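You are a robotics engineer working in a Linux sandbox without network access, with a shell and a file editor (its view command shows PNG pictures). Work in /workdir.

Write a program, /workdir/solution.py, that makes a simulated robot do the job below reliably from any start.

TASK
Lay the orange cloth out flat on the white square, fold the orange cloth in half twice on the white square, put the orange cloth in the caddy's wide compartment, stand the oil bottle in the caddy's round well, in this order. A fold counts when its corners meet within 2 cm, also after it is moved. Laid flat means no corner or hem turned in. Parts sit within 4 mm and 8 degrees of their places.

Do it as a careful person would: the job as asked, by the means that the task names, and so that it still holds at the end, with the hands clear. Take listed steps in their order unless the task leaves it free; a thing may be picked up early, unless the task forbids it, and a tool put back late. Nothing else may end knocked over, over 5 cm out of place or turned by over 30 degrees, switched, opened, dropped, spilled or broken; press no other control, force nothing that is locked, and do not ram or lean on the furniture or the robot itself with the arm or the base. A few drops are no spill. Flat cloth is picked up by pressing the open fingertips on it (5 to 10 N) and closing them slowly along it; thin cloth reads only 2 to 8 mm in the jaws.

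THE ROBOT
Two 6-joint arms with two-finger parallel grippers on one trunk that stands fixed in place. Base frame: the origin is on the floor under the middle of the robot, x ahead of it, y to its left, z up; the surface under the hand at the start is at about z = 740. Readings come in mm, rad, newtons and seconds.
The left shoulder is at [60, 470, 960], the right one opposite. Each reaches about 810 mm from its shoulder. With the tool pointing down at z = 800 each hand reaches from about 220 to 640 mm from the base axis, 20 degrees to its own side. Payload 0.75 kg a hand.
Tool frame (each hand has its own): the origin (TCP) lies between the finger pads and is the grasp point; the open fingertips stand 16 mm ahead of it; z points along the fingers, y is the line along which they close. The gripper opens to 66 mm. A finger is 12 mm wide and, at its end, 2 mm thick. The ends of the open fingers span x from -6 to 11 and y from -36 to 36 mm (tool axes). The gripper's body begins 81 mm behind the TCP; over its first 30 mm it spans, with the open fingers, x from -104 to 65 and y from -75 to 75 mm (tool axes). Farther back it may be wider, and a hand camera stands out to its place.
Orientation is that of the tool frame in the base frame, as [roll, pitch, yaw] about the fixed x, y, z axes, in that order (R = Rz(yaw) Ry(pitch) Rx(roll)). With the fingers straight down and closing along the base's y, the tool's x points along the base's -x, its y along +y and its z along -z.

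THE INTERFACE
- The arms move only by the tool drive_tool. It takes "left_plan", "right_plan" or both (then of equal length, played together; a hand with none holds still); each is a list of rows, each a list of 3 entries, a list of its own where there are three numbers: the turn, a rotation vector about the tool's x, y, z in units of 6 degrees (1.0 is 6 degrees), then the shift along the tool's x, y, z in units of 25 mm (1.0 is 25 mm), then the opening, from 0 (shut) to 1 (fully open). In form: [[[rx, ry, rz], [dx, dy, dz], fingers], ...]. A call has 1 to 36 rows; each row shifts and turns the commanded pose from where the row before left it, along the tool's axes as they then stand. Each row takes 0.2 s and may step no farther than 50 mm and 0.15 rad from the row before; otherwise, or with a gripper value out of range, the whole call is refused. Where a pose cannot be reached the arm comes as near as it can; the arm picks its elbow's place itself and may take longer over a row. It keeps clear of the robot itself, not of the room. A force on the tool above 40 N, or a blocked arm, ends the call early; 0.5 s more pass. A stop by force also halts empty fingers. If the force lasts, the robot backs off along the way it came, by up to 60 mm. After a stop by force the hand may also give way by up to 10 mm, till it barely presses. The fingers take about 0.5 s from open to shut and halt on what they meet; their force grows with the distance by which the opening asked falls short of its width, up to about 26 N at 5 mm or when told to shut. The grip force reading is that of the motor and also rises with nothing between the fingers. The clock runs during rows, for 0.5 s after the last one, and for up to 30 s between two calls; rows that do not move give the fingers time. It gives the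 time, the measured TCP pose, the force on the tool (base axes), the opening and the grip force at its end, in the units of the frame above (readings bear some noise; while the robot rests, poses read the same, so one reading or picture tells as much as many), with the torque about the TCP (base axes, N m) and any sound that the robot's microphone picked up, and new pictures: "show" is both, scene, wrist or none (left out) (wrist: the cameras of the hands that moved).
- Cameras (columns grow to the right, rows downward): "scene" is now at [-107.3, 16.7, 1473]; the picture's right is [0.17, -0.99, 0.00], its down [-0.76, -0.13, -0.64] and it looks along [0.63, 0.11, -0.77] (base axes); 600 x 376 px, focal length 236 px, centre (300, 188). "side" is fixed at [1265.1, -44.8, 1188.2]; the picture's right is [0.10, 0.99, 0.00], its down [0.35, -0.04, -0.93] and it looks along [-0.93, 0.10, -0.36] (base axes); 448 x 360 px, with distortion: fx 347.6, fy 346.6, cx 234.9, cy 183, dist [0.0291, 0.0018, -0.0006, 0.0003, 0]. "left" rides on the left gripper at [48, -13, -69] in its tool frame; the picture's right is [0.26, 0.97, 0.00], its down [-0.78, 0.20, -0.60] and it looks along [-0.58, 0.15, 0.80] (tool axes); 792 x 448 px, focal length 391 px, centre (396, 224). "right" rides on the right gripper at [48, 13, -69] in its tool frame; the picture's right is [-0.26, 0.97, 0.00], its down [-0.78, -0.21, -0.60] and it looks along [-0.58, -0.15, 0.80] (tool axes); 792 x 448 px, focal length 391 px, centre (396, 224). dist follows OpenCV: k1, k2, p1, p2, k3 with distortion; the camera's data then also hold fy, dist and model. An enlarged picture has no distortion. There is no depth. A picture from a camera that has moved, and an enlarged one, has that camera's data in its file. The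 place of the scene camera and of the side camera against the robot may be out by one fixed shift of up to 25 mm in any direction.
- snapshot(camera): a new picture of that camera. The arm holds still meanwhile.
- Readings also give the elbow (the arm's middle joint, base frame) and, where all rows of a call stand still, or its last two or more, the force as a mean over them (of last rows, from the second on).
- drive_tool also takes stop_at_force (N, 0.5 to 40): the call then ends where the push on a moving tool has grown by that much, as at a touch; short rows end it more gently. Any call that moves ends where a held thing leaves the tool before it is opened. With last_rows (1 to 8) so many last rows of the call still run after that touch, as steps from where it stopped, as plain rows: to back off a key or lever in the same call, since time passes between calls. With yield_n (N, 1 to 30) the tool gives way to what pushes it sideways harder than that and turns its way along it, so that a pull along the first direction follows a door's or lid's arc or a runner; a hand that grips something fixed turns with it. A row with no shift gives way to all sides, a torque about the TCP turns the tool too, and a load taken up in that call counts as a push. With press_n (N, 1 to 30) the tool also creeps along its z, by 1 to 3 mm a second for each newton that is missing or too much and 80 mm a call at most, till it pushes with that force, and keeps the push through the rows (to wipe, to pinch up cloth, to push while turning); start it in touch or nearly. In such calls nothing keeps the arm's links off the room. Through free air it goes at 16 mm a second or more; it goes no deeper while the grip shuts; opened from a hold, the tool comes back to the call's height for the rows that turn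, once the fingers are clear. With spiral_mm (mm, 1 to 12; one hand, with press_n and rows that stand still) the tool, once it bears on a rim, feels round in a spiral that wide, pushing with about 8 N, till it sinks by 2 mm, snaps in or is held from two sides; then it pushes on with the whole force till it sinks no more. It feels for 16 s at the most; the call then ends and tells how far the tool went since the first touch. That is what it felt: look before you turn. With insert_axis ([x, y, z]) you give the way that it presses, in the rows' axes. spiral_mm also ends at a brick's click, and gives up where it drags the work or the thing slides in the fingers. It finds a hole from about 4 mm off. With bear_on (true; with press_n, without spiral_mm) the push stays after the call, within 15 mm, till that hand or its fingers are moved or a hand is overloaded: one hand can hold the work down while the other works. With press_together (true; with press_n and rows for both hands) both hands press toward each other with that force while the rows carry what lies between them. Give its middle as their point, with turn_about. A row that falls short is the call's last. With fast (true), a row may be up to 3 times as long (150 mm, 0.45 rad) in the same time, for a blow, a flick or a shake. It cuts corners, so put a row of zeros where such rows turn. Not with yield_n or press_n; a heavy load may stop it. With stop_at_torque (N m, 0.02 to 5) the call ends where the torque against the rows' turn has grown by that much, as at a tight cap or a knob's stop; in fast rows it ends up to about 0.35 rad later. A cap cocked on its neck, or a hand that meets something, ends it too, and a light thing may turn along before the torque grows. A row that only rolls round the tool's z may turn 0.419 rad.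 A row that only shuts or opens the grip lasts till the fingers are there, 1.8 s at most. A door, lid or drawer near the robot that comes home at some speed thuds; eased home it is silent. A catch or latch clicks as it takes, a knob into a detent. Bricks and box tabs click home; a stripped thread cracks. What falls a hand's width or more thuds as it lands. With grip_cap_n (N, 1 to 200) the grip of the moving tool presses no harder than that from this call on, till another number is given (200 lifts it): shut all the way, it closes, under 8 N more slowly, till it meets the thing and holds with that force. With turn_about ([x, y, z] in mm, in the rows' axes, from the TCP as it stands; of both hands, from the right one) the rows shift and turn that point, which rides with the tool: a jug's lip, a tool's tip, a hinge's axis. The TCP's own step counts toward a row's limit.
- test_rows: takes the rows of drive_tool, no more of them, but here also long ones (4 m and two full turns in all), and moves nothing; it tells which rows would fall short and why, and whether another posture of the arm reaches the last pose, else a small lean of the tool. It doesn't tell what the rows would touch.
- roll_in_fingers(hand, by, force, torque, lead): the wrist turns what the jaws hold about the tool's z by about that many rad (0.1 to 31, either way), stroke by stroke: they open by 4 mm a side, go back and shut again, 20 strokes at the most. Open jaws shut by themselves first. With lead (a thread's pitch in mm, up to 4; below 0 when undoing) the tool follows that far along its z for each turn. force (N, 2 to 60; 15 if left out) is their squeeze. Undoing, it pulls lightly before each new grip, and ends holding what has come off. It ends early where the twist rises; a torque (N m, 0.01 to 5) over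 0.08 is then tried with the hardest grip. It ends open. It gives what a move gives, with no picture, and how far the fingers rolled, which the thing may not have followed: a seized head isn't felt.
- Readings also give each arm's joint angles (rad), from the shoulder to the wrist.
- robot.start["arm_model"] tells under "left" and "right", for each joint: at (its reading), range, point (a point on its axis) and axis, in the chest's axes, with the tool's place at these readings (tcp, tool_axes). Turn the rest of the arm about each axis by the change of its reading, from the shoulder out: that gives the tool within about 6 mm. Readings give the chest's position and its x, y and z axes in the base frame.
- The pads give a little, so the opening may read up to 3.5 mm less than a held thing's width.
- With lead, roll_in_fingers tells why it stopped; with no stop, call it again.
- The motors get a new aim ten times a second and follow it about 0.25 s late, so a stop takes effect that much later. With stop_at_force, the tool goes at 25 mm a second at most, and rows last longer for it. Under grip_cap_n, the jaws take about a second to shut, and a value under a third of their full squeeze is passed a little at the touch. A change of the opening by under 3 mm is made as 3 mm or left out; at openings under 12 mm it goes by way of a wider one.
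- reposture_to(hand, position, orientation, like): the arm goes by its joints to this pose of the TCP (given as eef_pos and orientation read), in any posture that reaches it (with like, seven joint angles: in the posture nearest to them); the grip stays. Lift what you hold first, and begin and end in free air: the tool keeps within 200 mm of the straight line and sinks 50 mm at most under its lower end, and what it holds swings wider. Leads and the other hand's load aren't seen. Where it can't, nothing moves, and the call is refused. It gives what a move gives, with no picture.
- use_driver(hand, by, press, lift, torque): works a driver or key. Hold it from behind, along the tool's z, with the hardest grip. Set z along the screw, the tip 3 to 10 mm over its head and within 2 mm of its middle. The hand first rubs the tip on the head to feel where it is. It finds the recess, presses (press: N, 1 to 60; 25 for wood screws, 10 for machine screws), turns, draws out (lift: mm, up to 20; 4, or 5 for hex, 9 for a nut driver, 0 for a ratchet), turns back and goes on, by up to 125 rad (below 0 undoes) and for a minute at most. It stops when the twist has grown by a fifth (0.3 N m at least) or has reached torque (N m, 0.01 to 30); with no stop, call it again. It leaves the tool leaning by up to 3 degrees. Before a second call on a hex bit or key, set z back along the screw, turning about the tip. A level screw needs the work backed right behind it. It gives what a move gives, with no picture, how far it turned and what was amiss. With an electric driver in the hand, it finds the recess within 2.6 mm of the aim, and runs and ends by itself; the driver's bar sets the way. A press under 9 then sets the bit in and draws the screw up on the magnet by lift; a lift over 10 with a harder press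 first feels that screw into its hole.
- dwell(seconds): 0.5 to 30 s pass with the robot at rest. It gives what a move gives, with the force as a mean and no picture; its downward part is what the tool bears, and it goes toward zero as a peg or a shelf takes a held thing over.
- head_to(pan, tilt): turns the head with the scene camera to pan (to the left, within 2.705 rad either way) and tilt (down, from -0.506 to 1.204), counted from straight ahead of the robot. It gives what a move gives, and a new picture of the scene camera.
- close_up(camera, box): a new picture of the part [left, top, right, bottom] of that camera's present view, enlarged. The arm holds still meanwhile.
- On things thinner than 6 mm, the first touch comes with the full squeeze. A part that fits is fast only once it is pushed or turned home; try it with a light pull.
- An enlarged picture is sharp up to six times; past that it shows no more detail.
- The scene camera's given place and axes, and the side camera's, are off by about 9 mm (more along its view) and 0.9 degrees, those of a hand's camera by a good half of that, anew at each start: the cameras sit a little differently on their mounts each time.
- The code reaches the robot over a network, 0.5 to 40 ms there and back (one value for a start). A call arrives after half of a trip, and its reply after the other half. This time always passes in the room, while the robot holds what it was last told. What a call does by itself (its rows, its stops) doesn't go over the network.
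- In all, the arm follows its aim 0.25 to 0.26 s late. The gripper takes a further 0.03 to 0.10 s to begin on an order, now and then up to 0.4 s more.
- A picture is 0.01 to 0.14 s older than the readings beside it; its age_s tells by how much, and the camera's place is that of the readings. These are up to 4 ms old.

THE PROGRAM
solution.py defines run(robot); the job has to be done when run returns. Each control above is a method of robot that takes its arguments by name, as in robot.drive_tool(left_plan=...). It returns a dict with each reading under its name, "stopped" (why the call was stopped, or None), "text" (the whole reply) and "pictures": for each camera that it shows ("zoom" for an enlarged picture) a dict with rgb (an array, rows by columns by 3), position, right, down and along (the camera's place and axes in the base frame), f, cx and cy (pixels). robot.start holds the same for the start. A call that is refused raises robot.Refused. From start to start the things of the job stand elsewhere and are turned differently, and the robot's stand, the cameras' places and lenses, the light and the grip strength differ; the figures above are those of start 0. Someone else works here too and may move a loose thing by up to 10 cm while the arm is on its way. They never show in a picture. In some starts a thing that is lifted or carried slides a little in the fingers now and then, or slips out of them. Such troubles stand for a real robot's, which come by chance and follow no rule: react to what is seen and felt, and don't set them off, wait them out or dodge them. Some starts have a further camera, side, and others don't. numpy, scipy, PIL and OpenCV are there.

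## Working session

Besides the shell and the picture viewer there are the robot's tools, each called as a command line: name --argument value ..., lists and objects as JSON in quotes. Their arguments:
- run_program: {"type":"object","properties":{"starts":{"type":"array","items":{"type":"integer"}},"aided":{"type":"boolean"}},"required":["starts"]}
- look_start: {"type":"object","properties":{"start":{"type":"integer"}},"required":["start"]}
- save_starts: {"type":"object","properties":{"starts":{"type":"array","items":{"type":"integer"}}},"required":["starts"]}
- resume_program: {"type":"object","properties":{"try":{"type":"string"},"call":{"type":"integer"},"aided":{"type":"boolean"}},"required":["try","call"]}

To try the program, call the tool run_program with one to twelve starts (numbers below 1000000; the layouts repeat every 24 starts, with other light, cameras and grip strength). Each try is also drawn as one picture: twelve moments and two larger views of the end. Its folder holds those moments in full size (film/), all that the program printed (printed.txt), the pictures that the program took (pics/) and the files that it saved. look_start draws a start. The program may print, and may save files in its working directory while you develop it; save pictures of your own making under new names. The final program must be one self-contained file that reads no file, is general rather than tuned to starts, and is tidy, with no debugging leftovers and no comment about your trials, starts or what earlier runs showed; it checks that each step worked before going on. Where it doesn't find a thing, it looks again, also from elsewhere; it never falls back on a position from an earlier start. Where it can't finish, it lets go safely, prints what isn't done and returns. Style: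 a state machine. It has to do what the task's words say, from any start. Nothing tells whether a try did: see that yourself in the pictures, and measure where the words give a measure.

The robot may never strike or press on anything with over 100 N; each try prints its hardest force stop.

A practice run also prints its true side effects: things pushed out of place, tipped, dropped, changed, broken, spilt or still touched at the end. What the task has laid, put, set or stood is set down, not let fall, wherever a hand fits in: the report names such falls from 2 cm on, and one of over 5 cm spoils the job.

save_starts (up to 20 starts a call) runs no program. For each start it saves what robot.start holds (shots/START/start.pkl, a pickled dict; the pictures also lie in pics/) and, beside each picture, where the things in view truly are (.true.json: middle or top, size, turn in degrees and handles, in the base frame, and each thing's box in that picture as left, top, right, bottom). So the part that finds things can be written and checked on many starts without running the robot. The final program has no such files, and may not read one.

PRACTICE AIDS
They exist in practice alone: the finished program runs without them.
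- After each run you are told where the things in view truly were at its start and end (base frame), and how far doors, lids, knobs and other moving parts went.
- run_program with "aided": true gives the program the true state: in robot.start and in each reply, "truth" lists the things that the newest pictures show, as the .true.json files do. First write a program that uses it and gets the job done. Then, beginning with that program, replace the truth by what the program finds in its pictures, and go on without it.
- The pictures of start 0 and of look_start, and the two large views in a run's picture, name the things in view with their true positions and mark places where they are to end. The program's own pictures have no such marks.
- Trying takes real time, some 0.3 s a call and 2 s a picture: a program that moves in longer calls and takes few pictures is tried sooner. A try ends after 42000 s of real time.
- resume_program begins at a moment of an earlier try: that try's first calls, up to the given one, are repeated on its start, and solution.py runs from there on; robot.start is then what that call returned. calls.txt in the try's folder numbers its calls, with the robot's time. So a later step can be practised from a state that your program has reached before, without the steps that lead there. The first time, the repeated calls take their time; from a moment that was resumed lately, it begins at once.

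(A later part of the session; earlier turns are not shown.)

```bash
cd /workdir; cat src/exp_common.py src/e3.py src/r5.py src/r7.py; cat lib.py; cat an12.py; ls runs | head -100
```

```text
import time, pickle, builtins
_LOG = open('log.txt', 'w')
def print(*a):
    builtins.print(*a, file=_LOG, flush=True)
T0 = time.time()
np.set_printoptions(precision=1, suppress=True, linewidth=200)
def log(A, tag):
    s = f"{tag:10s} t={A.last['time_s']:.1f} real={time.time()-T0:.0f}"
    for h in HANDS:
        s += f" | {h[0]} aim{A.aim[h][0]} got{A.read(h)[0]} F{A.force(h)} w{A.width(h)}"
    print(s)
def truth(r, name='orange cloth'):
    for t in r.get('truth') or []:
        if t['name'] == name: return t
def proj(c, P):
    d = np.asarray(P, float) - c['position']
    return np.stack([c['cx'] + c['f'] * (d @ c['right']) / (d @ c['along']), c['cy'] + c['f'] * (d @ c['down']) / (d @ c['along'])], -1)
def zoom(robot, name, cam, P, r):
    uv = proj(cam, P); k = cam['f'] * r / ((np.asarray(P) - cam['position']) @ cam['along'])
    H, W = cam['rgb'].shape[:2]
    rep = robot.close_up(camera=name, box=[int(max(0, uv[0] - k)), int(max(0, uv[1] - k)), int(min(W, uv[0] + k)), int(min(H, uv[1] + k))])
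    t = truth(rep)
    if t: print('   cloth', t.get('own_corners'), t.get('lies_open'), t.get('top_z'), {k: v for k, v in t.items() if k not in ('own_corners','lies_open','top_z','name','corners')})
    return rep

class Dev(Job):
    n = 0; pics = False
    def note(self, tag, touch=None, pic=False):
        A = self.arms
        s = f"{tag:8s} t={A.last['time_s']:.1f} real={time.time()-T0:.0f}"
        for h in (touch or HANDS):
            s += f" | {h[0]} at{A.pose(h)[0]} lag{A.pose(h)[0]-A.aim(h)[0]} F{A.force(h)} w{A.width(h)}" + (f" off{A.pose(h)[0]-touch[h]}" if isinstance(touch, dict) else '')
        print(s)
        if pic and self.pics:
            self.n += 1
            for h in (touch or HANDS):
                im = self.robot.r.snapshot(camera=h)['pictures'][h]['rgb']
                cv2.imwrite(f'w{self.n:02d}_{tag}_{h[0]}.jpg', im[..., ::-1])
    tag = ''
    def __init__(self, robot):
        super().__init__(robot); self.handler.note = self.note
    def see_cloth(self):
        o = super().see_cloth(); self.t = truth(self.robot.seen)
        self.keep(self.tag, self.view, o, self.t)
        return o
    def keep(self, tag, v, o, t):
        self.n += 1
        print('LOOK', tag, 'area %.2f' % (o.area / 9e4) if o else None, t and np.array(t['own_corners']).astype(int).tolist(), t and t['lies_open'], t and {k: x for k, x in t.items() if k not in ('own_corners','lies_open','name','corners','centre','box')})
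        pickle.dump(dict(rgb=v.rgb.astype(np.uint8), position=v.position, right=v.axes[:, 0], down=v.axes[:, 1], along=v.axes[:, 2], f=v.f, cx=v.centre[0] + .5, cy=v.centre[1] + .5, square=self.square, truth=t, hands={h: (*self.arms.pose(h), self.arms.width(h)) for h in HANDS}, dS=getattr(self, 'dS', 0)), open(f'v{self.n:02d}_{tag}.pkl', 'wb'))
        im = np.ascontiguousarray(v.rgb.astype(np.uint8)[..., ::-1])
        if o:
            cv2.polylines(im, [v.project(raised(o.points, 741.5)).round().astype(np.int32)], True, (255, 0, 0), 1)
            for p in o.tips:
                u = v.project(raised(p.place, 741.5)).astype(int); cv2.putText(im, '%d/%.1f' % (np.degrees(p.angle), p.cornerness), tuple(u), 0, .4, (0, 90, 0), 1)
        if t:
            for k, c in enumerate(t['own_corners']):
                cv2.circle(im, tuple(v.project(np.array(c) + np.r_[self.dS, 0]).astype(int)), 3, (0, 0, 255), -1)
        cv2.imwrite(f'a{self.n:02d}_{tag}.jpg', im)
    def snap(self, tag, P, r=230):
        v = self.eyes.scene(np.array([P + np.array(d) * r for d in ((1,1,0),(-1,1,0),(1,-1,0),(-1,-1,0))]))
        self.t = truth(self.robot.seen); self.keep(tag, v, None, self.t)

class Spy:
    def __init__(self, robot):
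        self.r = robot; self.start = robot.start; self.Refused = robot.Refused; self.seen = robot.start
    def __getattr__(self, name):
        def call(**k):
            r = getattr(self.r, name)(**k)
            if name == 'close_up' or r.get('pictures'): self.seen = r
            if r.get('stopped') or 'short' in r['text']: print('  STOP', name, r.get('stopped'), [l for l in r['text'].split('\n') if 'short' in l])
            for l in r['text'].split('\n'):
                if 'sound' in l or 'hear' in l or 'microphone' in l: print('  SOUND', l)
            return r
        return call

def begin(robot):
    J = Dev(Spy(robot)); A = J.arms
    print('cal', J.calibrate()); S = J.square
    J.dS = S - np.array(truth(robot.start, 'white square')['top'][:2]); print('dS', J.dS, J.square_yaw)
    print('STATE', dict(square=S.tolist(), yaw=float(J.square_yaw), dS=J.dS.tolist(), offsets={h: A.offsets[h].round(5).tolist() for h in HANDS}, mount={h: J.eyes.mount[h].round(5).tolist() for h in HANDS}, pos=J.eyes.whole.position.tolist(), axes=J.eyes.whole.axes.tolist()))
    J.var = int(round(robot.start['left_eef_pos'][0] * 10)); J.rng = np.random.default_rng(J.var)
    return J

def TC(J): return np.array(J.t['own_corners']) + np.r_[J.dS, 0]
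def step(J, state):
    J.tag = state.__name__; print('##', J.tag, J.arms.last['time_s']); return state()
import json
def trial(J, left, right):
    A, H, g = J.arms, J.handler, J.rng; C0 = TC(J); tips = dict(left=left, right=right)
    t = unit(left.place - right.place); n = turned(t, np.pi / 2); n *= np.sign(n @ (J.cloth.middle - left.place))
    rows = int(g.choice([3, 10])); stretch = float(g.choice([-10, 4, 18])); un = int(g.choice(2)); P = {}; R = {}
    for h in HANDS:
        along = -SIDE[h] * t; c = tips[h].place
        r = R[h] = dict(h=h, rows=rows, stretch=stretch, un=un, geo=str(g.choice(['tip', 'hem', 'norm'])), op=float(g.choice([30, 44, 58])), inset=float(g.choice([-5, 7])), shift=float(g.choice([1, 0, -1])), roll=float(g.choice([-3, 0, 3])), press=float(g.choice([3, 9])))
        u, side = dict(tip=(unit(along + n), 0 * n), hem=(along, 9 * n), norm=(n, 10 * along))[r['geo']]
        p = P[h] = Pinch(h, c + r['inset'] * u + side, u, r['op'])
        if not p.stance: return False
        p.shift, p.roll, p.press = r['shift'], np.radians(r['roll']), r['press']; r.update(tilt=p.tilt, askew=p.askew, k=int(np.argmin(np.linalg.norm(C0[:, :2] - c, axis=1))), x=c[0])
    def note(tag, touch, pic):
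        for h in HANDS:
            R[h][tag + '_w'] = A.width(h); R[h][tag + '_F'] = A.force(h)[2]; d = A.pose(h)[0] - touch[h]
            R[h][tag + '_off'] = [d[:2] @ P[h].line, d[2]]; y = A.pose(h)[1][:, 1]; R[h][tag + '_roll'] = -np.degrees(y[2]) * np.sign(y[:2] @ P[h].line)
        if tag == 'down' and g.random() < .3: J.pics = True; J.note(tag, touch, True); J.pics = False
    H.note = note; H.pinch(list(P.values()), rows); H.note = J.note
    at = {h: A.pose(h)[0][:2] for h in HANDS}
    A.move({h: [(raised(at[h] - SIDE[h] * 8 * t + 8 * n, TABLE + 55),)] for h in HANDS})
    C = np.array(truth(J.robot.snapshot(camera='scene'))['own_corners'])
    for h in HANDS: R[h].update(lift_w=A.width(h), lift_z=C[R[h]['k'], 2] - TABLE)
    goal = {h: P[h].hold() + SIDE[h] * stretch / 2 * t - 6 * n for h in HANDS}
    A.move({h: [(raised(goal[h], TABLE + 45),)] for h in HANDS})
    C = np.array(truth(J.robot.snapshot(camera='scene'))['own_corners']); span = norm(A.pose('left')[0] - A.pose('right')[0]) - norm(P['left'].hold() - P['right'].hold())
    for h in HANDS: R[h].update(str_w=A.width(h), str_z=C[R[h]['k'], 2] - TABLE, span=span)
    A.move({h: [(raised(goal[h] - 6 * n, TABLE + 10 + 9 * np.sin(P[h].tilt)),)] for h in HANDS})
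    if un:
        down = H.touch_down({h: raised(A.pose(h)[0], P[h].touch()[2]) for h in HANDS}, dict(left=4, right=4))
        A.play({h: [(down[h] - raised(P[h].line, 0) * w / 2, A.aim(h)[1], w) for w in np.linspace(12, min(66, P[h].opening + 8), 5)] + [(down[h] - raised(P[h].line, 0) * P[h].opening / 2 + 30 * UP, A.aim(h)[1], min(66, P[h].opening + 8))] for h in HANDS})
    else: H.release(HANDS)
    J.park(wide=False); J.tag = 'trial'; o = J.see_cloth(); C = TC(J)
    for h in HANDS:
        k = R[h]['k']; d = [norm(C[k] - C[(k + j) % 4]) for j in (1, 2, 3)]; d0 = [norm(C0[k] - C0[(k + j) % 4]) for j in (1, 2, 3)]
        R[h].update(end_z=C[k, 2] - TABLE, diag=d[1], diag0=d0[1], n=J.n)
        print('TRIAL', json.dumps({k: (np.round(v, 2).tolist() if not isinstance(v, str) else v) for k, v in R[h].items()}))
    return True

def run(robot):
    J = begin(robot); A = J.arms; state = J.survey; J.tag = 'start'
    while A.last['time_s'] < 235:
        if state == J.take_hem:
            C = TC(J); ok = lambda t: np.linalg.norm(C - raised(t.place, 741), axis=1).min() < 12
            ch = [c for c in J.hem_choices() if ok(c[1]) and ok(c[2]) and norm(c[1].place - c[2].place) > 283]
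            if ch and trial(J, *ch[J.rng.integers(len(ch))][1:3]): continue
        state = step(J, state)
    J.handler.release(HANDS)
JL = []
def logplay(A):
    play = A.play
    def p(tracks, **o):
        r = play(tracks, **o)
        JL.append(dict(t=A.last['time_s'], ok=r, moved=list(tracks), tag=getattr(A, 'tag', ''), tracks={h: [(a, b) for a, b, c in t] for h, t in tracks.items()}, **{h: dict(sent=A.sent[h], read=A.reading(h), F=np.array(A.last[h + '_contact_force']), T=np.array(A.last[h + '_wrist_torque']), q=A.last[h + '_joint angles']) for h in HANDS}))
        return r
    A.play = p
def savev(J, tag, v, **k):
    pickle.dump(dict(rgb=v.rgb.astype(np.uint8), position=v.position, right=v.axes[:, 0], down=v.axes[:, 1], along=v.axes[:, 2], f=v.f, cx=v.centre[0] + .5, cy=v.centre[1] + .5, square=J.square, dS=J.dS, truth=J.robot.seen.get('truth'), hands={h: (*J.arms.pose(h), J.arms.width(h)) for h in HANDS}, **k), open(f'{tag}.pkl', 'wb'))
def steer(A, goals, tol=1.2, tries=4):
    for _ in range(tries):
        e = {h: g - A.pose(h)[0] for h, g in goals.items()}
        print('   steer', e)
        if max(map(norm, e.values())) < tol: return
        A.move({h: [(A.aim(h)[0] + e[h],)] for h in goals})
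def query(J, P):
    A = J.arms; plans = {}
    for h in HANDS:
        tr = [(P[h][0] + [0, SIDE[h] * 160, 110], P[h][1], 50), (P[h][0], P[h][1], 50)]
        plans[h + '_plan'] = A.rows(h, tr, 100.0)[0]
    r = J.robot.r.test_rows(**plans)
    return r['text'].replace('\n', ' ')[:260]
def tb(J):
    t = truth(J.robot.seen, 'brown oil bottle')
    return None if not t else (np.array(t['centre']) + np.r_[J.dS, 0] - np.r_[J.square + [101.5, 330], 0], t['tilt'])

def run(robot):
    J = Dev(Spy(robot)); logplay(J.arms); A = J.arms
    print('cal', J.calibrate()); S = J.square
    J.dS = S - np.array(truth(robot.start, 'white square')['top'][:2]); print('dS', J.dS)
    J.park()
    if S[0] > 580:
        for xf, gap in ((548, 126), (535, 115), (520, 110)):
            for yf, rollf, tn, yn in ((0, 0, .75, 0), (0, 0, .6, 0), (0, 0, .95, 0), (0, 0, -.6, np.pi - .05), (0, 0, -.7, np.pi - .05), (-.35, 0, .7, .35), (-.2, 0, .75, 0), (0, 0, .75, .3), (.2, 0, .75, 0), (0, 0, .75, -.2), (0, .3, .7, 0), (0, .5, .7, 0), (0, .5, .5, 0)):
                pf = np.array([xf, 48, 748.]); ax = lambda t: spin([-rollf, 0, 0]) @ attitude(yf, t)
                tf = next(t for t in np.arange(0, .9, .01) if extension('left', pf, ax(t)) < 585)
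                print('Q', xf, gap, 'yf', yf, 'roll', rollf, 'tf %.2f' % tf, 'tn', tn, 'yn %.1f' % yn, query(J, dict(left=(pf, ax(tf)), right=(pf - [gap, 0, 0], attitude(yn, tn)))))
    for x, yaw in ((max(S[0] - 40, 420), np.pi / 2), (max(S[0] - 170, 330), 0.0)):
        P = [Pinch(h, np.array([x, np.clip(0, S[1] - 30, S[1] + 30) + SIDE[h] * 138]), heading(yaw + np.pi / 2)) for h in HANDS]
        touch = {p.hand: p.touch() for p in P}; A.tag = 'pinch'
        A.move({p.hand: [(touch[p.hand] + 100 * UP, p.axes, 46), (touch[p.hand] + 12 * UP,)] for p in P}); J.note('over', touch)
        for dz in (6, 0, -4, -8, -12):
            A.move({h: [(touch[h] + dz * UP,)] for h in HANDS}, speed=45); J.note(f'dz{dz}', touch)
        A.move({h: [(None, None, 13.), (None, None, 0.), (None,)] for h in HANDS}); J.note('shut', touch)
        A.move({h: [(touch[h] + 100 * UP,)] for h in HANDS})
    A.tag = 'bottle'
    A.move({'left': [(np.array([340, 470, 1010.]), attitude(), 66), (np.array([290, 610, 1030.]), attitude(.5))], 'right': [(np.array([340, -470, 1010.]), attitude()), (None,)]})
    v = J.eyes.scene(raised(rectangle(S + [0, 420], (480, 520)), 780)); savev(J, 'b_scene', v)
    W = find_well(v, S + [100, 330], 140); B = find_bottle(v, S + [0, 480], 190); print('scene', W - S, B - S, tb(J))
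    tilt = max(0.2, level_attitude('left', raised(W + 12 * heading(radial('left', W)), 870), radial('left', W))[1]); print('tilt', tilt)
    def look(P, back, z):
        yaw = radial('left', P)
        A.move({'left': [(raised(A.aim('left')[0], max(A.aim('left')[0][2], 900)),), (raised(P - back * heading(yaw), 900), attitude(yaw, tilt), 66), (raised(P - back * heading(yaw), z),)]}); A.rest(['left'], show='wrist')
        return J.eyes.wrist('left')
    v = look(W, 38, 858); savev(J, 'b_well', v); W = find_well(v, W, 25); print('wrist well', W - S)
    v = look(B, 12, 888); savev(J, 'b_cap', v); B = find_bottle(v, B, 40, with_body=False); print('wrist cap', B - S, tb(J))
    out = heading(radial('left', B)); grip = raised(B + 2 * out, 800)
    A.move({'left': [(grip + 45 * UP - 8 * raised(out, 0),), (grip,)]}, speed=120); steer(A, {'left': grip}, 2.0, 2)
    A.move({'left': [(None, None, 46.), (None, None, 0.), (None,), (None,)]}); J.note('grip', ['left'])
    tip, axes = A.pose('left'); off = (B - tip[:2]) @ out; height = tip[2] - TABLE; print('off', off, height)
    yaw = radial('left', W); goal = raised(W - off * heading(yaw), CADDY_TOP + height)
    A.move({'left': [(raised(A.aim('left')[0], goal[2] + 25),), (goal + 25 * UP, attitude(yaw, tilt))]}, speed=150)
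    A.move({'left': [(goal + 8 * UP + A.aim('left')[0] - A.pose('left')[0],)]}, speed=60); steer(A, {'left': goal + 6 * UP})
    v = J.eyes.scene(np.vstack([raised(rectangle(W, 110), 780), raised(rectangle(W, 60), 890)])); savev(J, 'b_hover', v); print('HOVER', tb(J), A.pose('left')[0] - goal)
    A.rest(['left'], 2, press_n=8, spiral_mm=6, insert_axis=(A.sent['left'][1].T @ -UP).tolist()); print(A.last['text'][:500].split('left_eef')[0]); J.note('spiral', {'left': goal})
    v = J.eyes.scene(np.vstack([raised(rectangle(W, 110), 780), raised(rectangle(W, 60), 890)])); savev(J, 'b_in', v); print('IN', tb(J), A.pose('left')[0] - goal)
    print([l for l in A.last['text'].split('\n') if 'eef' not in l and 'joint' not in l][:8])
    A.sent['left'] = A.reading('left')
    A.move({'left': [(None, None, 66.), (None,), (None,), (raised(A.aim('left')[0], 900),)]}, speed=120)
    v = J.eyes.scene(np.vstack([raised(rectangle(W, 110), 780), raised(rectangle(W, 60), 890)])); savev(J, 'b_end', v); print('END', tb(J), A.last['time_s'])
    pickle.dump(JL, open('joints.pkl', 'wb'))
import pickle,glob,sys
exec(open('/workdir/src/base.py').read()+open('/workdir/src/vision.py').read()+open('/workdir/src/cloth.py').read()+open('/workdir/src/things.py').read())
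np.set_printoptions(precision=1,suppress=True,linewidth=200)
def load(f):
    d=pickle.load(open(f,'rb')); return View(d),d
def rect(v,c,size,z,k=2.0):
    g=np.stack(np.meshgrid(np.arange(size[0]/2,-size[0]/2,-1/k),np.arange(size[1]/2,-size[1]/2,-1/k),indexing='ij'),-1)+c
    p=v.project(raised(g,z)).astype(np.float32)
    return cv2.remap(v.rgb,p[...,0],p[...,1],cv2.INTER_LINEAR).astype(np.uint8)[...,::-1].copy()
def sheet(ims,c,out='/workdir/pics/m.png'):
    h=max(i.shape[0] for i in ims); w=max(i.shape[1] for i in ims)
    W=np.zeros((h*((len(ims)+c-1)//c),w*c,3),np.uint8)
    for k,i in enumerate(ims): W[k//c*h:k//c*h+i.shape[0],k%c*w:k%c*w+i.shape[1]]=i
    cv2.imwrite(out,W)
def tru(d,name):
    return next((t for t in d['truth'] or [] if name in t['name']),None)
from lib import *
np.set_printoptions(precision=4)
def jac(hand,pose):
    P,Ax=joint_lines(hand,*pose)
    return np.array([np.r_[np.cross(a,pose[0]-p),a] for p,a in zip(P,Ax)]).T
def twist(a,b): return np.r_[a[0]-b[0],Rotation.from_matrix(a[1]@b[1].T).as_rotvec()]
Wt=np.diag([1,1,1,200,200,200.]); ALL=[]
for n,s in enumerate((0,2,10,13,21,11)):
    L=pickle.load(open(f'runs/013_start{s}/joints.pkl','rb'))
    for h in HANDS:
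        state=np.zeros(6); prev=None; X=[];Y=[]
        for b in L:
            for p in b['tracks'][h]:
                if prev is not None:
                    dq=np.linalg.solve(jac(h,((p[0]+prev[0])/2,p[1])),twist(p,prev))
                    state=np.clip(state+dq/np.array([.002,.014,.01,.005,.005,.004]),-1,1)
                prev=p
            J=jac(h,b[h]['read']); P,Ax=joint_lines(h,*b[h]['read']); com=b[h]['read'][0]-120*b[h]['read'][1][:,2]
            load=np.array([ax@np.cross(com-p,-UP) for p,ax in zip(P,Ax)])/500
            F=np.hstack([J*state,(J*load)[:,[1,2,4]],(J*load*state)[:,[1]],np.eye(6)[:,:3]])
            X.append(Wt@F); Y.append(Wt@twist(b[h]['read'],b[h]['sent']))
        X=np.vstack(X[1:]);Y=np.concatenate(Y[1:]); ALL.append((X,Y))
        x=np.linalg.lstsq(X,Y,rcond=None)[0]
        print(s,h[0],'raw',Y.reshape(-1,6).std(0).round(1),'res',(Y-X@x).reshape(-1,6).std(0).round(1),x[:10]*1000//1,x[10:].round(1))
X=np.vstack([a for a,b in ALL]);Y=np.concatenate([b for a,b in ALL]); x=np.linalg.lstsq(X,Y,rcond=None)[0]
print('all res',(Y-X@x).reshape(-1,6).std(0).round(1),x[:10]*1000//1,x[10:].round(1))
for a,b in ALL: print((b-a@x).reshape(-1,6).mean(0).round(1),(b-a@x).reshape(-1,6).std(0).round(1))
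003_start0
004_start0
004_start2
004_start5
004_start7
005_start0
005_start10
005_start16
005_start22
005_start3
005_start8
006_start0
006_start10
006_start16
006_start22
006_start3
006_start8
007_start0
007_start1
007_start10
007_start11
007_start13
007_start15
007_start2
007_start23
007_start4
007_start5
007_start8
007_start9
008_start0
008_start1
008_start10
008_start11
008_start13
008_start2
008_start3
008_start4
008_start5
008_start6
008_start7
008_start8
009_start10
010_start2
011_start0
011_start10
011_start11
011_start12
011_start13
011_start15
011_start17
011_start2
011_start21
011_start4
011_start5
011_start8
012_start0
012_start10
012_start11
012_start12
012_start13
012_start15
012_start17
012_start2
012_start21
012_start4
012_start5
012_start8
013_start0
013_start10
013_start11
013_start13
013_start2
013_start21
```

```bash
cd /workdir; ls sur; cat sur/sur.py; cat sur/mock.py; cat ms.sh vz.py mont.py
```

```text
a.py
b.py
f1.py
f1a.txt
mock.py
out0
out1
out4
rec.py
sur.py
t0.py
t1.py
# my own small stand-in cloth model, only for comparing motions
import mujoco, numpy as np, cv2, time
from scipy.spatial.transform import Rotation as Rot
def att(yaw=0,tilt=0): return Rot.from_euler('z',yaw).as_matrix()@Rot.from_euler('y',-tilt).as_matrix()@np.diag([-1.,1,-1])
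class Sim:
    def __init__(s,tc=0.004,it=60,n=13,young=3e4,mu=0.6,mut=0.6,dt=0.002,mass=0.03,visc=0.0,r=0.001):
        s.n=n
        hands=''.join(f'<body name="{h}m" mocap="true" pos="0 0 .5"/>' for h in 'lr')
        eq=''.join(f'<connect body1="c_{i}" body2="{h}m" anchor="0 0 0" active="false" solref="0.006 1"/>' for h in 'lr' for i in range(n*n))
        xml=f'''<mujoco><option timestep="{dt}" solver="CG" tolerance="1e-8" iterations="{it}" integrator="implicitfast" jacobian="sparse"/><size memory="100M"/>
        <worldbody><geom type="plane" size="2 2 .1" friction="{mut}" priority="1" solref="0.004 1"/>
        <flexcomp name="c" type="grid" count="{n} {n} 1" spacing="{.3/(n-1)} {.3/(n-1)} .01" pos="0 0 {r+.0002}" dim="2" radius="{r}" mass="{mass}">
        <edge equality="true" damping="0" solref="{tc} 1"/><contact condim="3" friction="{mu}" solref="0.004 1" selfcollide="auto" internal="false"/>
        <elasticity young="{young}" poisson="0" thickness="0.001" elastic2d="bend"/></flexcomp>{hands}</worldbody>
        <equality>{eq}</equality></mujoco>'''
        s.m=mujoco.MjModel.from_xml_string(xml); s.d=mujoco.MjData(s.m); s.m.dof_damping[:3*n*n]=mass/n/n*visc
        mujoco.mj_forward(s.m,s.d); s.tri=s.m.flex_elem.reshape(-1,3)
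        s.e0=int(np.flatnonzero(s.m.eq_type==0)[0])
        s.pose={h:(s.d.mocap_pos[i]*1000,np.eye(3),0.) for i,h in enumerate('lr')}
        s.uv=s.P[:,:2].copy()
    def grab(s,h,idx,R=np.eye(3)):
        idx=np.atleast_1d(idx); i='lr'.index(h); p=s.P[idx].mean(0)
        s.d.mocap_pos[i]=p/1000; s.d.mocap_quat[i]=np.roll(Rot.from_matrix(R).as_quat(),1); s.pose[h]=(p,R,0.)
        for k in idx:
            e=s.e0+i*s.n**2+k; s.m.eq_data[e,:3]=0; s.m.eq_data[e,3:6]=R.T@(s.P[k]-p)/1000; s.d.eq_active[e]=1
    def drop(s,h):
        a=s.e0+'lr'.index(h)*s.n**2; s.d.eq_active[a:a+s.n**2]=0
    @property
    def P(s): return s.d.flexvert_xpos*1000
    def corners(s): n=s.n; return s.P[[0,n-1,n*n-1,n*(n-1)]]
    def put(s,h,p,R,w):
        i='lr'.index(h); q=np.roll(Rot.from_matrix(R).as_quat(),1); a=s.m.body(h).jntadr[0]; a=s.m.jnt_qposadr[a]
        s.d.qpos[a:a+7]=np.r_[np.array(p)/1000,q]; s.d.qpos[a+7:a+9]=w/2000; s.d.mocap_pos[i]=np.array(p)/1000; s.d.mocap_quat[i]=q; s.d.ctrl[i]=w/2000; s.pose[h]=(np.array(p,float),R,w)
    def go(s,T,**g):
        N=max(1,int(T/s.m.opt.timestep/5)); a=dict(s.pose); b={}
        for h,v in g.items(): b[h]=tuple(o if x is None else x for o,x in zip(a[h],(*v,None,None)))
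        for k in range(1,N+1):
            u=k/N
            for h in b:
                i='lr'.index(h); s.d.mocap_pos[i]=(a[h][0]+u*(np.array(b[h][0])-a[h][0]))/1000
                s.d.mocap_quat[i]=np.roll((Rot.from_matrix(a[h][1])*Rot.from_rotvec(u*Rot.from_matrix(a[h][1].T@b[h][1]).as_rotvec())).as_quat(),1)
            mujoco.mj_step(s.m,s.d,5)
        for h in b: s.pose[h]=(np.array(b[h][0],float),b[h][1],b[h][2])
    def width(s,h): return s.d.joint(h+'j0').qpos[0]*2000
    def draw(s,side=None,size=300,span=560,label='',mid=None):
        P=s.P.copy(); mid=(P.max(0)+P.min(0))/2 if mid is None else np.array(mid)
        B={None:np.array([[0,-1,0],[-1,0,0],[0,0,1]]),'x':np.array([[0,-1,0],[0,0,-1],[-1,0,0]]),'y':np.array([[1,0,0],[0,0,-1],[0,-1,0]])}[side]
        Q=(P-mid)@B.T; U=Q[:,:2]*size/span+size/2; im=np.full((size,size,3),235,np.uint8)
        nrm=np.cross(Q[s.tri[:,1]]-Q[s.tri[:,0]],Q[s.tri[:,2]]-Q[s.tri[:,0]]); nrm/=np.linalg.norm(nrm,axis=1)[:,None]
        for k in np.argsort(Q[s.tri,2].mean(1)):
            c=np.array((30,140,240) if nrm[k,2]<0 else (200,120,40))*(.45+.55*abs(nrm[k,2]))
            cv2.fillConvexPoly(im,(U[s.tri[k]]*8).astype(np.int32),c.tolist(),cv2.LINE_AA,3)
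        n=s.n
        for i in (0,n-1,n*n-1,n*(n-1)): cv2.circle(im,tuple(U[i].astype(int)),3,(0,0,255),-1)
        cv2.putText(im,label,(3,12),0,.4,(0,0,0),1); return im
def sheet(ims,c,f='/workdir/pics/m.png'):
    h,w=ims[0].shape[:2]; W=np.zeros((h*((len(ims)+c-1)//c),w*c,3),np.uint8)
    for k,i in enumerate(ims): W[k//c*h:k//c*h+h,k%c*w:k%c*w+w]=i
    cv2.imwrite(f,W)
# local mock of the robot interface (my own stand-in physics), for smoke tests only
import sys, os; sys.path.insert(0,'/workdir/sur')
from rec import *
Z=np.array([0,0,740.])
class Refused(Exception): pass
class Mock:
    Refused=Refused
    def __init__(m,seed,S=None,flat=False):
        rng=m.rng=np.random.default_rng(seed); m.S=np.array(S or [(450,60),(500,10),(500,110),(400,10),(600,10),(500,-90),(550,60)][seed%7],float)
        s=m.s=Sim(tc=.01,n=14,young=3e3,visc=1.5,mu=.8,mut=.8)
        if not flat: heap(s,rng)
        to=m.S if flat else np.array([m.S[0]-40,m.S[1]-370]); s.d.qpos.reshape(-1,3)[:,:2]+=(to-s.P[:,:2].mean(0))/1000; mujoco.mj_forward(s.m,s.d)
        m.t=0; m.idle=0; m.cmd={h:(np.array([300+rng.uniform(0,30),SIDE[h]*200,1050.]),attitude()) for h in HANDS}; m.w={h:66. for h in HANDS}; m.held={h:False for h in HANDS}; m.open={h:[] for h in HANDS}
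        m.pan,m.tilt=0,.85; m.start=m.reply({'scene':m.scene()}); m.calls=0
    def scene(m,box=(0,0,600,376)):
        t=m.tilt; l,tp,r,b=box; k=min(600/(r-l),376/(b-tp)); W,H=int((r-l)*k),int((b-tp)*k)
        return m.render(np.array([-107,0,1473.]),np.array([0,-1,0.]),np.array([-np.sin(t),0,-np.cos(t)]),np.array([np.cos(t),0,-np.sin(t)]),236*k,(300-l)*k,(188-tp)*k,W,H)
    def wrist(m,h):
        p,R=m.cmd[h]; g=SIDE[h]; B=np.array([[.26*g,.97,0],[-.78,.2*g,-.6],[-.58,.15*g,.8]]); u,_,v=np.linalg.svd(B); B=u@v@R.T
        return m.render(p+R@[48,-13*g,-69],*B,391,396,224,792,448)
    def render(m,pos,right,down,along,f,cx,cy,W,H):
        B=np.array([right,down,along]); im=np.full((H,W,3),120,np.uint8)
        def poly(P,c,n=1):
            P=np.concatenate([np.linspace(a,b,n,endpoint=False) for a,b in zip(P,np.roll(P,-1,0))]) if n>1 else P
            Q=(P-pos)@B.T; Q=Q[Q[:,2]>15]
            if len(Q)>2: cv2.fillConvexPoly(im,cv2.convexHull(((Q[:,:2]/Q[:,2:]*f+[cx-.5,cy-.5])*8).astype(np.int32)),c,cv2.LINE_AA,3)
        poly(raised(rectangle(m.S+[30,60],(760,1300)),740),(160,135,110),30); poly(raised(rectangle(m.S,380),740),(195,195,195),30)
        P=m.s.P+Z; T=P[m.s.tri]; n=np.cross(T[:,1]-T[:,0],T[:,2]-T[:,0]); n=np.abs(n[:,2])/np.linalg.norm(n,axis=1)
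        for k in np.argsort(-np.linalg.norm(T.mean(1)-pos,axis=1)): poly(T[k],(np.array([175,115,50])*(.75+.25*n[k])).tolist())
        poly(raised(rectangle(np.array([50,0.]),(244,1200)),833),(60,60,70),30)
        return dict(rgb=im,position=pos,right=right,down=down,along=along,f=f,cx=cx,cy=cy)
    def reply(m,pics=None,text=''):
        r=dict(time_s=m.t,stopped=None,text=text,pictures=pics or {})
        for h in HANDS:
            p,R=m.cmd[h]; p=p+max(0,740.5+9*norm(R[:2,2])-(p+16*R[:,2])[2])*UP
            r.update({h+'_eef_pos':p.tolist(),h+'_orientation':Rotation.from_matrix(R).as_euler('xyz').tolist(),h+'_contact_force':[0,0,0],h+'_grip_width':max(m.w[h],2.*m.held[h]),h+'_grip_force':0})
        r['truth']=[dict(name='orange cloth',own_corners=(m.s.corners()+Z).round().tolist(),lies_open=round(outline(m.s).area/9e4,2) if pics else 0,top_z=round(m.s.P[:,2].max()+740)),dict(name='white square',top=[*m.S,740])]
        return r
    def tip(m,h): p,R=m.cmd[h]; t=p+16*R[:,2]-Z; t[2]=max(t[2],1); return t
    def step(m,T):
        m.t+=T; g={h[0]:(m.tip(h)+m.off[h],) for h in HANDS if m.held[h]}; m.idle=0 if g else m.idle+T
        if m.idle<1: m.s.go(T,**g)
    off={}
    def drive_tool(m,left_plan=None,right_plan=None,show=None,fast=False,**o):
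        plans={h:p for h,p in (('left',left_plan),('right',right_plan)) if p is not None}; n={len(p) for p in plans.values()}; text=''; m.calls+=1
        assert len(n)==1 and 1<=min(n)<=36
        for k in range(min(n)):
            for h,p in plans.items():
                r,d,f=p[k]; r=np.radians(6)*np.array(r); d=25*np.array(d); assert 0<=f<=1 and norm(r)<=.15*(1+2*fast) and norm(d)<=50*(1+2*fast)
                P,R=m.cmd[h]; P,R=P+R@d,R@spin(r); tip=P+16*R[:,2]
                if extension(h,tip,R)>596: text='out of reach'; print('MOCK out of reach',h,tip.round()); break
                if abs(wrist_bend(h,tip,R))<.12: print('MOCK singular',h,tip.round())
                m.cmd[h]=(P,R); w=f*66
                if w>12: m.open[h]=(m.open[h]+[(m.tip(h),w)] if w<m.w[h] else [(m.tip(h),w)])[-5:]
                if w<8 and m.w[h]>=8:
                    c,ww=m.open[h][0] if m.open[h] else (m.tip(h),20); q=(m.s.P-raised(c,m.tip(h)[2]))@R; cost=np.maximum(np.abs(q[:,0])/13,np.abs(q[:,1])/(ww/2+5))+(q[:,2]>14)*9+(q[:,2]<-60)*9
                    idx=np.flatnonzero(cost<max(1,min(cost.min()+.01,1.4)))
                    if len(idx):
                        m.s.grab(h[0],idx); m.held[h]=True; m.off[h]=2*UP; E=m.s.e0+'lr'.index(h[0])*m.s.n**2+idx; m.s.m.eq_data[E,3:6]*=.5
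                if w>=8 and m.held[h]: m.s.drop(h[0]); m.held[h]=False
                m.w[h]=w
            if text: break
            m.step(.2)
        m.step(.5)
        return m.reply({h:m.wrist(h) for h in plans} if show=='wrist' else None,text)
    def dwell(m,seconds): m.step(seconds); return m.reply()
    def head_to(m,pan,tilt): m.tilt=tilt; return m.reply({'scene':m.scene()})
    def snapshot(m,camera): return m.reply({camera:m.scene() if camera=='scene' else m.wrist(camera)})
    def close_up(m,camera,box): return m.reply({'zoom':m.scene(box)})
if __name__=='__main__':
    import importlib.util
    seed=int(sys.argv[1]); d=f'/workdir/sur/out{seed}'; os.system(f'rm -rf {d}; mkdir -p {d}'); os.chdir(d)
    spec=importlib.util.spec_from_file_location('sol','/workdir/solution.py'); sol=importlib.util.module_from_spec(spec); spec.loader.exec_module(sol)
    m=Mock(seed,flat='flat' in sys.argv)
    def cal(J): J.park(); J.eyes.turn_head(0,.85); J.square=m.S.copy(); return True
    sol.Job.calibrate=cal; sol.run(m); print('done',seed,m.t,m.calls)
#!/bin/sh
# ms.sh RUN START... : one strip per start of the table looks
cd /workdir; r=$1; shift; python3 - $r "$@" <<'P'
import sys,glob,cv2,numpy as np,os
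r=sys.argv[1]; ims=[]; C=int(os.environ.get('C',7)); w=1820//C; h=int(w*.66); pat=os.environ.get('P','free held end').split()
for k in sys.argv[2:]:
    fs=[f for f in sorted(glob.glob(f'runs/{r}_start{k}/[aw]*.jpg'),key=lambda f:os.path.basename(f)[1:]) if any('_'+p in os.path.basename(f) for p in pat)]
    for f in fs:
        i=cv2.imread(f); q=min(w/i.shape[1],h/i.shape[0]); i=cv2.resize(i,None,fx=q,fy=q,interpolation=cv2.INTER_AREA); t=np.zeros((h,w,3),np.uint8); t[:min(h,i.shape[0]),:min(w,i.shape[1])]=i[:h,:w]
        cv2.putText(t,k+':'+os.path.basename(f)[1:-4],(2,11),0,.42,(255,0,0),1); ims.append(t)
    while len(ims)%C and not os.environ.get('T'): ims.append(np.zeros((h,w,3),np.uint8))
while len(ims)%C: ims.append(np.zeros((h,w,3),np.uint8))
cv2.imwrite(os.environ.get('O','pics/m.png'),np.vstack([np.hstack(ims[i:i+C]) for i in range(0,len(ims),C)]))
P
import sys,pickle,cv2,numpy as np
ims=[]
for f in sys.argv[2:]:
    d=pickle.load(open(f,'rb')); im=cv2.resize(d['rgb'][...,::-1],None,fx=1.5,fy=1.5,interpolation=cv2.INTER_CUBIC)
    cv2.putText(im,f[5:],(3,14),0,.5,(0,255,255),1); ims.append(im)
c=int(sys.argv[1]); h=max(i.shape[0] for i in ims); w=max(i.shape[1] for i in ims)
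W=np.zeros((h*((len(ims)+c-1)//c),w*c,3),np.uint8)
for k,i in enumerate(ims): W[k//c*h:k//c*h+i.shape[0],k%c*w:k%c*w+i.shape[1]]=i
cv2.imwrite('pics/m.png',W)
import sys,glob
from PIL import Image,ImageDraw
def mont(files,out,cols=3,w=600,h=None):
    ims=[Image.open(f).convert('RGB') for f in files]
    ims=[i.resize((w,int(i.height*w/i.width))) for i in ims]
    h=max(i.height for i in ims)
    W=Image.new('RGB',(w*cols,h*((len(ims)+cols-1)//cols)))
    for k,(i,f) in enumerate(zip(ims,files)):
        ImageDraw.Draw(i).text((3,3),'/'.join(f.split('/')[-3:]),fill=(255,255,0))
        W.paste(i,((k%cols)*w,(k//cols)*h))
    W.save(out)
if __name__=='__main__':
    mont(sys.argv[3:],'/workdir/pics/m.png',int(sys.argv[1]),int(sys.argv[2]))
```

```bash
cd /workdir; P="survey take trial lay start" C=9 ./ms.sh 008 2 10 8 ; grep -h LOOK runs/008_start2/log.txt | cut -c1-220 | head -20; ls runs/008_start2 | head -50; head -5 runs/008_start2/calls.txt; wc -l runs/008_start2/calls.txt
```

```text
LOOK survey area 0.23 [[597, -345, 741], [550, -238, 741], [620, -320, 768], [531, -443, 741]] 0.19 {'top_z': 790.0}
LOOK take_tip area 0.23 [[597, -345, 741], [550, -238, 741], [620, -320, 768], [531, -443, 741]] 0.19 {'top_z': 790.0}
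LOOK take_tail area 0.43 [[370, -95, 743], [454, -341, 748], [417, -81, 768], [307, -4, 741]] 0.42 {'top_z': 772.0}
LOOK take_apex area 0.66 [[388, -2, 751], [621, -111, 749], [505, 110, 741], [563, 156, 748]] 0.58 {'top_z': 772.0}
LOOK survey area 0.80 [[338, 155, 749], [347, -44, 757], [590, -71, 741], [585, 222, 745]] 0.79 {'top_z': 771.0}
LOOK trial area 0.81 [[343, 159, 747], [359, -55, 748], [597, -58, 741], [587, 228, 752]] 0.8 {'top_z': 767.0}
LOOK survey area 0.98 [[399, 195, 747], [409, -93, 741], [695, -83, 741], [685, 198, 741]] 0.95 {'top_z': 759.0}
LOOK trial area 0.99 [[381, 186, 747], [420, -80, 744], [695, -95, 742], [679, 192, 741]] 0.97 {'top_z': 757.0}
LOOK survey area 0.95 [[323, 208, 742], [318, -40, 742], [582, -103, 742], [603, 188, 741]] 0.93 {'top_z': 758.0}
LOOK trial area 0.85 [[371, 237, 744], [321, -23, 741], [587, -100, 748], [563, 172, 743]] 0.82 {'top_z': 764.0}
LOOK survey area 0.96 [[412, 227, 745], [410, -39, 741], [654, -73, 742], [696, 193, 747]] 0.92 {'top_z': 761.0}
LOOK survey area 0.89 [[323, 195, 743], [324, -45, 744], [517, -103, 741], [608, 147, 752]] 0.87 {'top_z': 769.0}
LOOK survey area 0.95 [[407, 173, 745], [474, -78, 746], [676, -64, 741], [693, 187, 741]] 0.91 {'top_z': 761.0}
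LOOK survey area 0.74 [[336, 136, 754], [334, -45, 755], [530, -123, 744], [556, 150, 741]] 0.72 {'top_z': 769.0}
a01_survey.jpg
a02_take_tip.jpg
a03_take_tail.jpg
a04_take_apex.jpg
a05_survey.jpg
a06_trial.jpg
a07_survey.jpg
a09_trial.jpg
a10_survey.jpg
a11_trial.jpg
a12_survey.jpg
a13_survey.jpg
a14_survey.jpg
a15_survey.jpg
calls.txt
film
film.png
log.txt
pics
printed.txt
solution.py
v01_survey.pkl
v02_take_tip.pkl
v03_take_tail.pkl
v04_take_apex.pkl
v05_survey.pkl
v06_trial.pkl
v07_survey.pkl
v09_trial.pkl
v10_survey.pkl
v11_trial.pkl
v12_survey.pkl
v13_survey.pkl
v14_survey.pkl
v15_survey.pkl
w08_down_l.jpg
w08_down_r.jpg
1 2.4 s drive_tool
2 3.5 s head_to
3 3.5 s close_up
4 3.5 s close_up
5 6.5 s drive_tool
144 runs/008_start2/calls.txt
```

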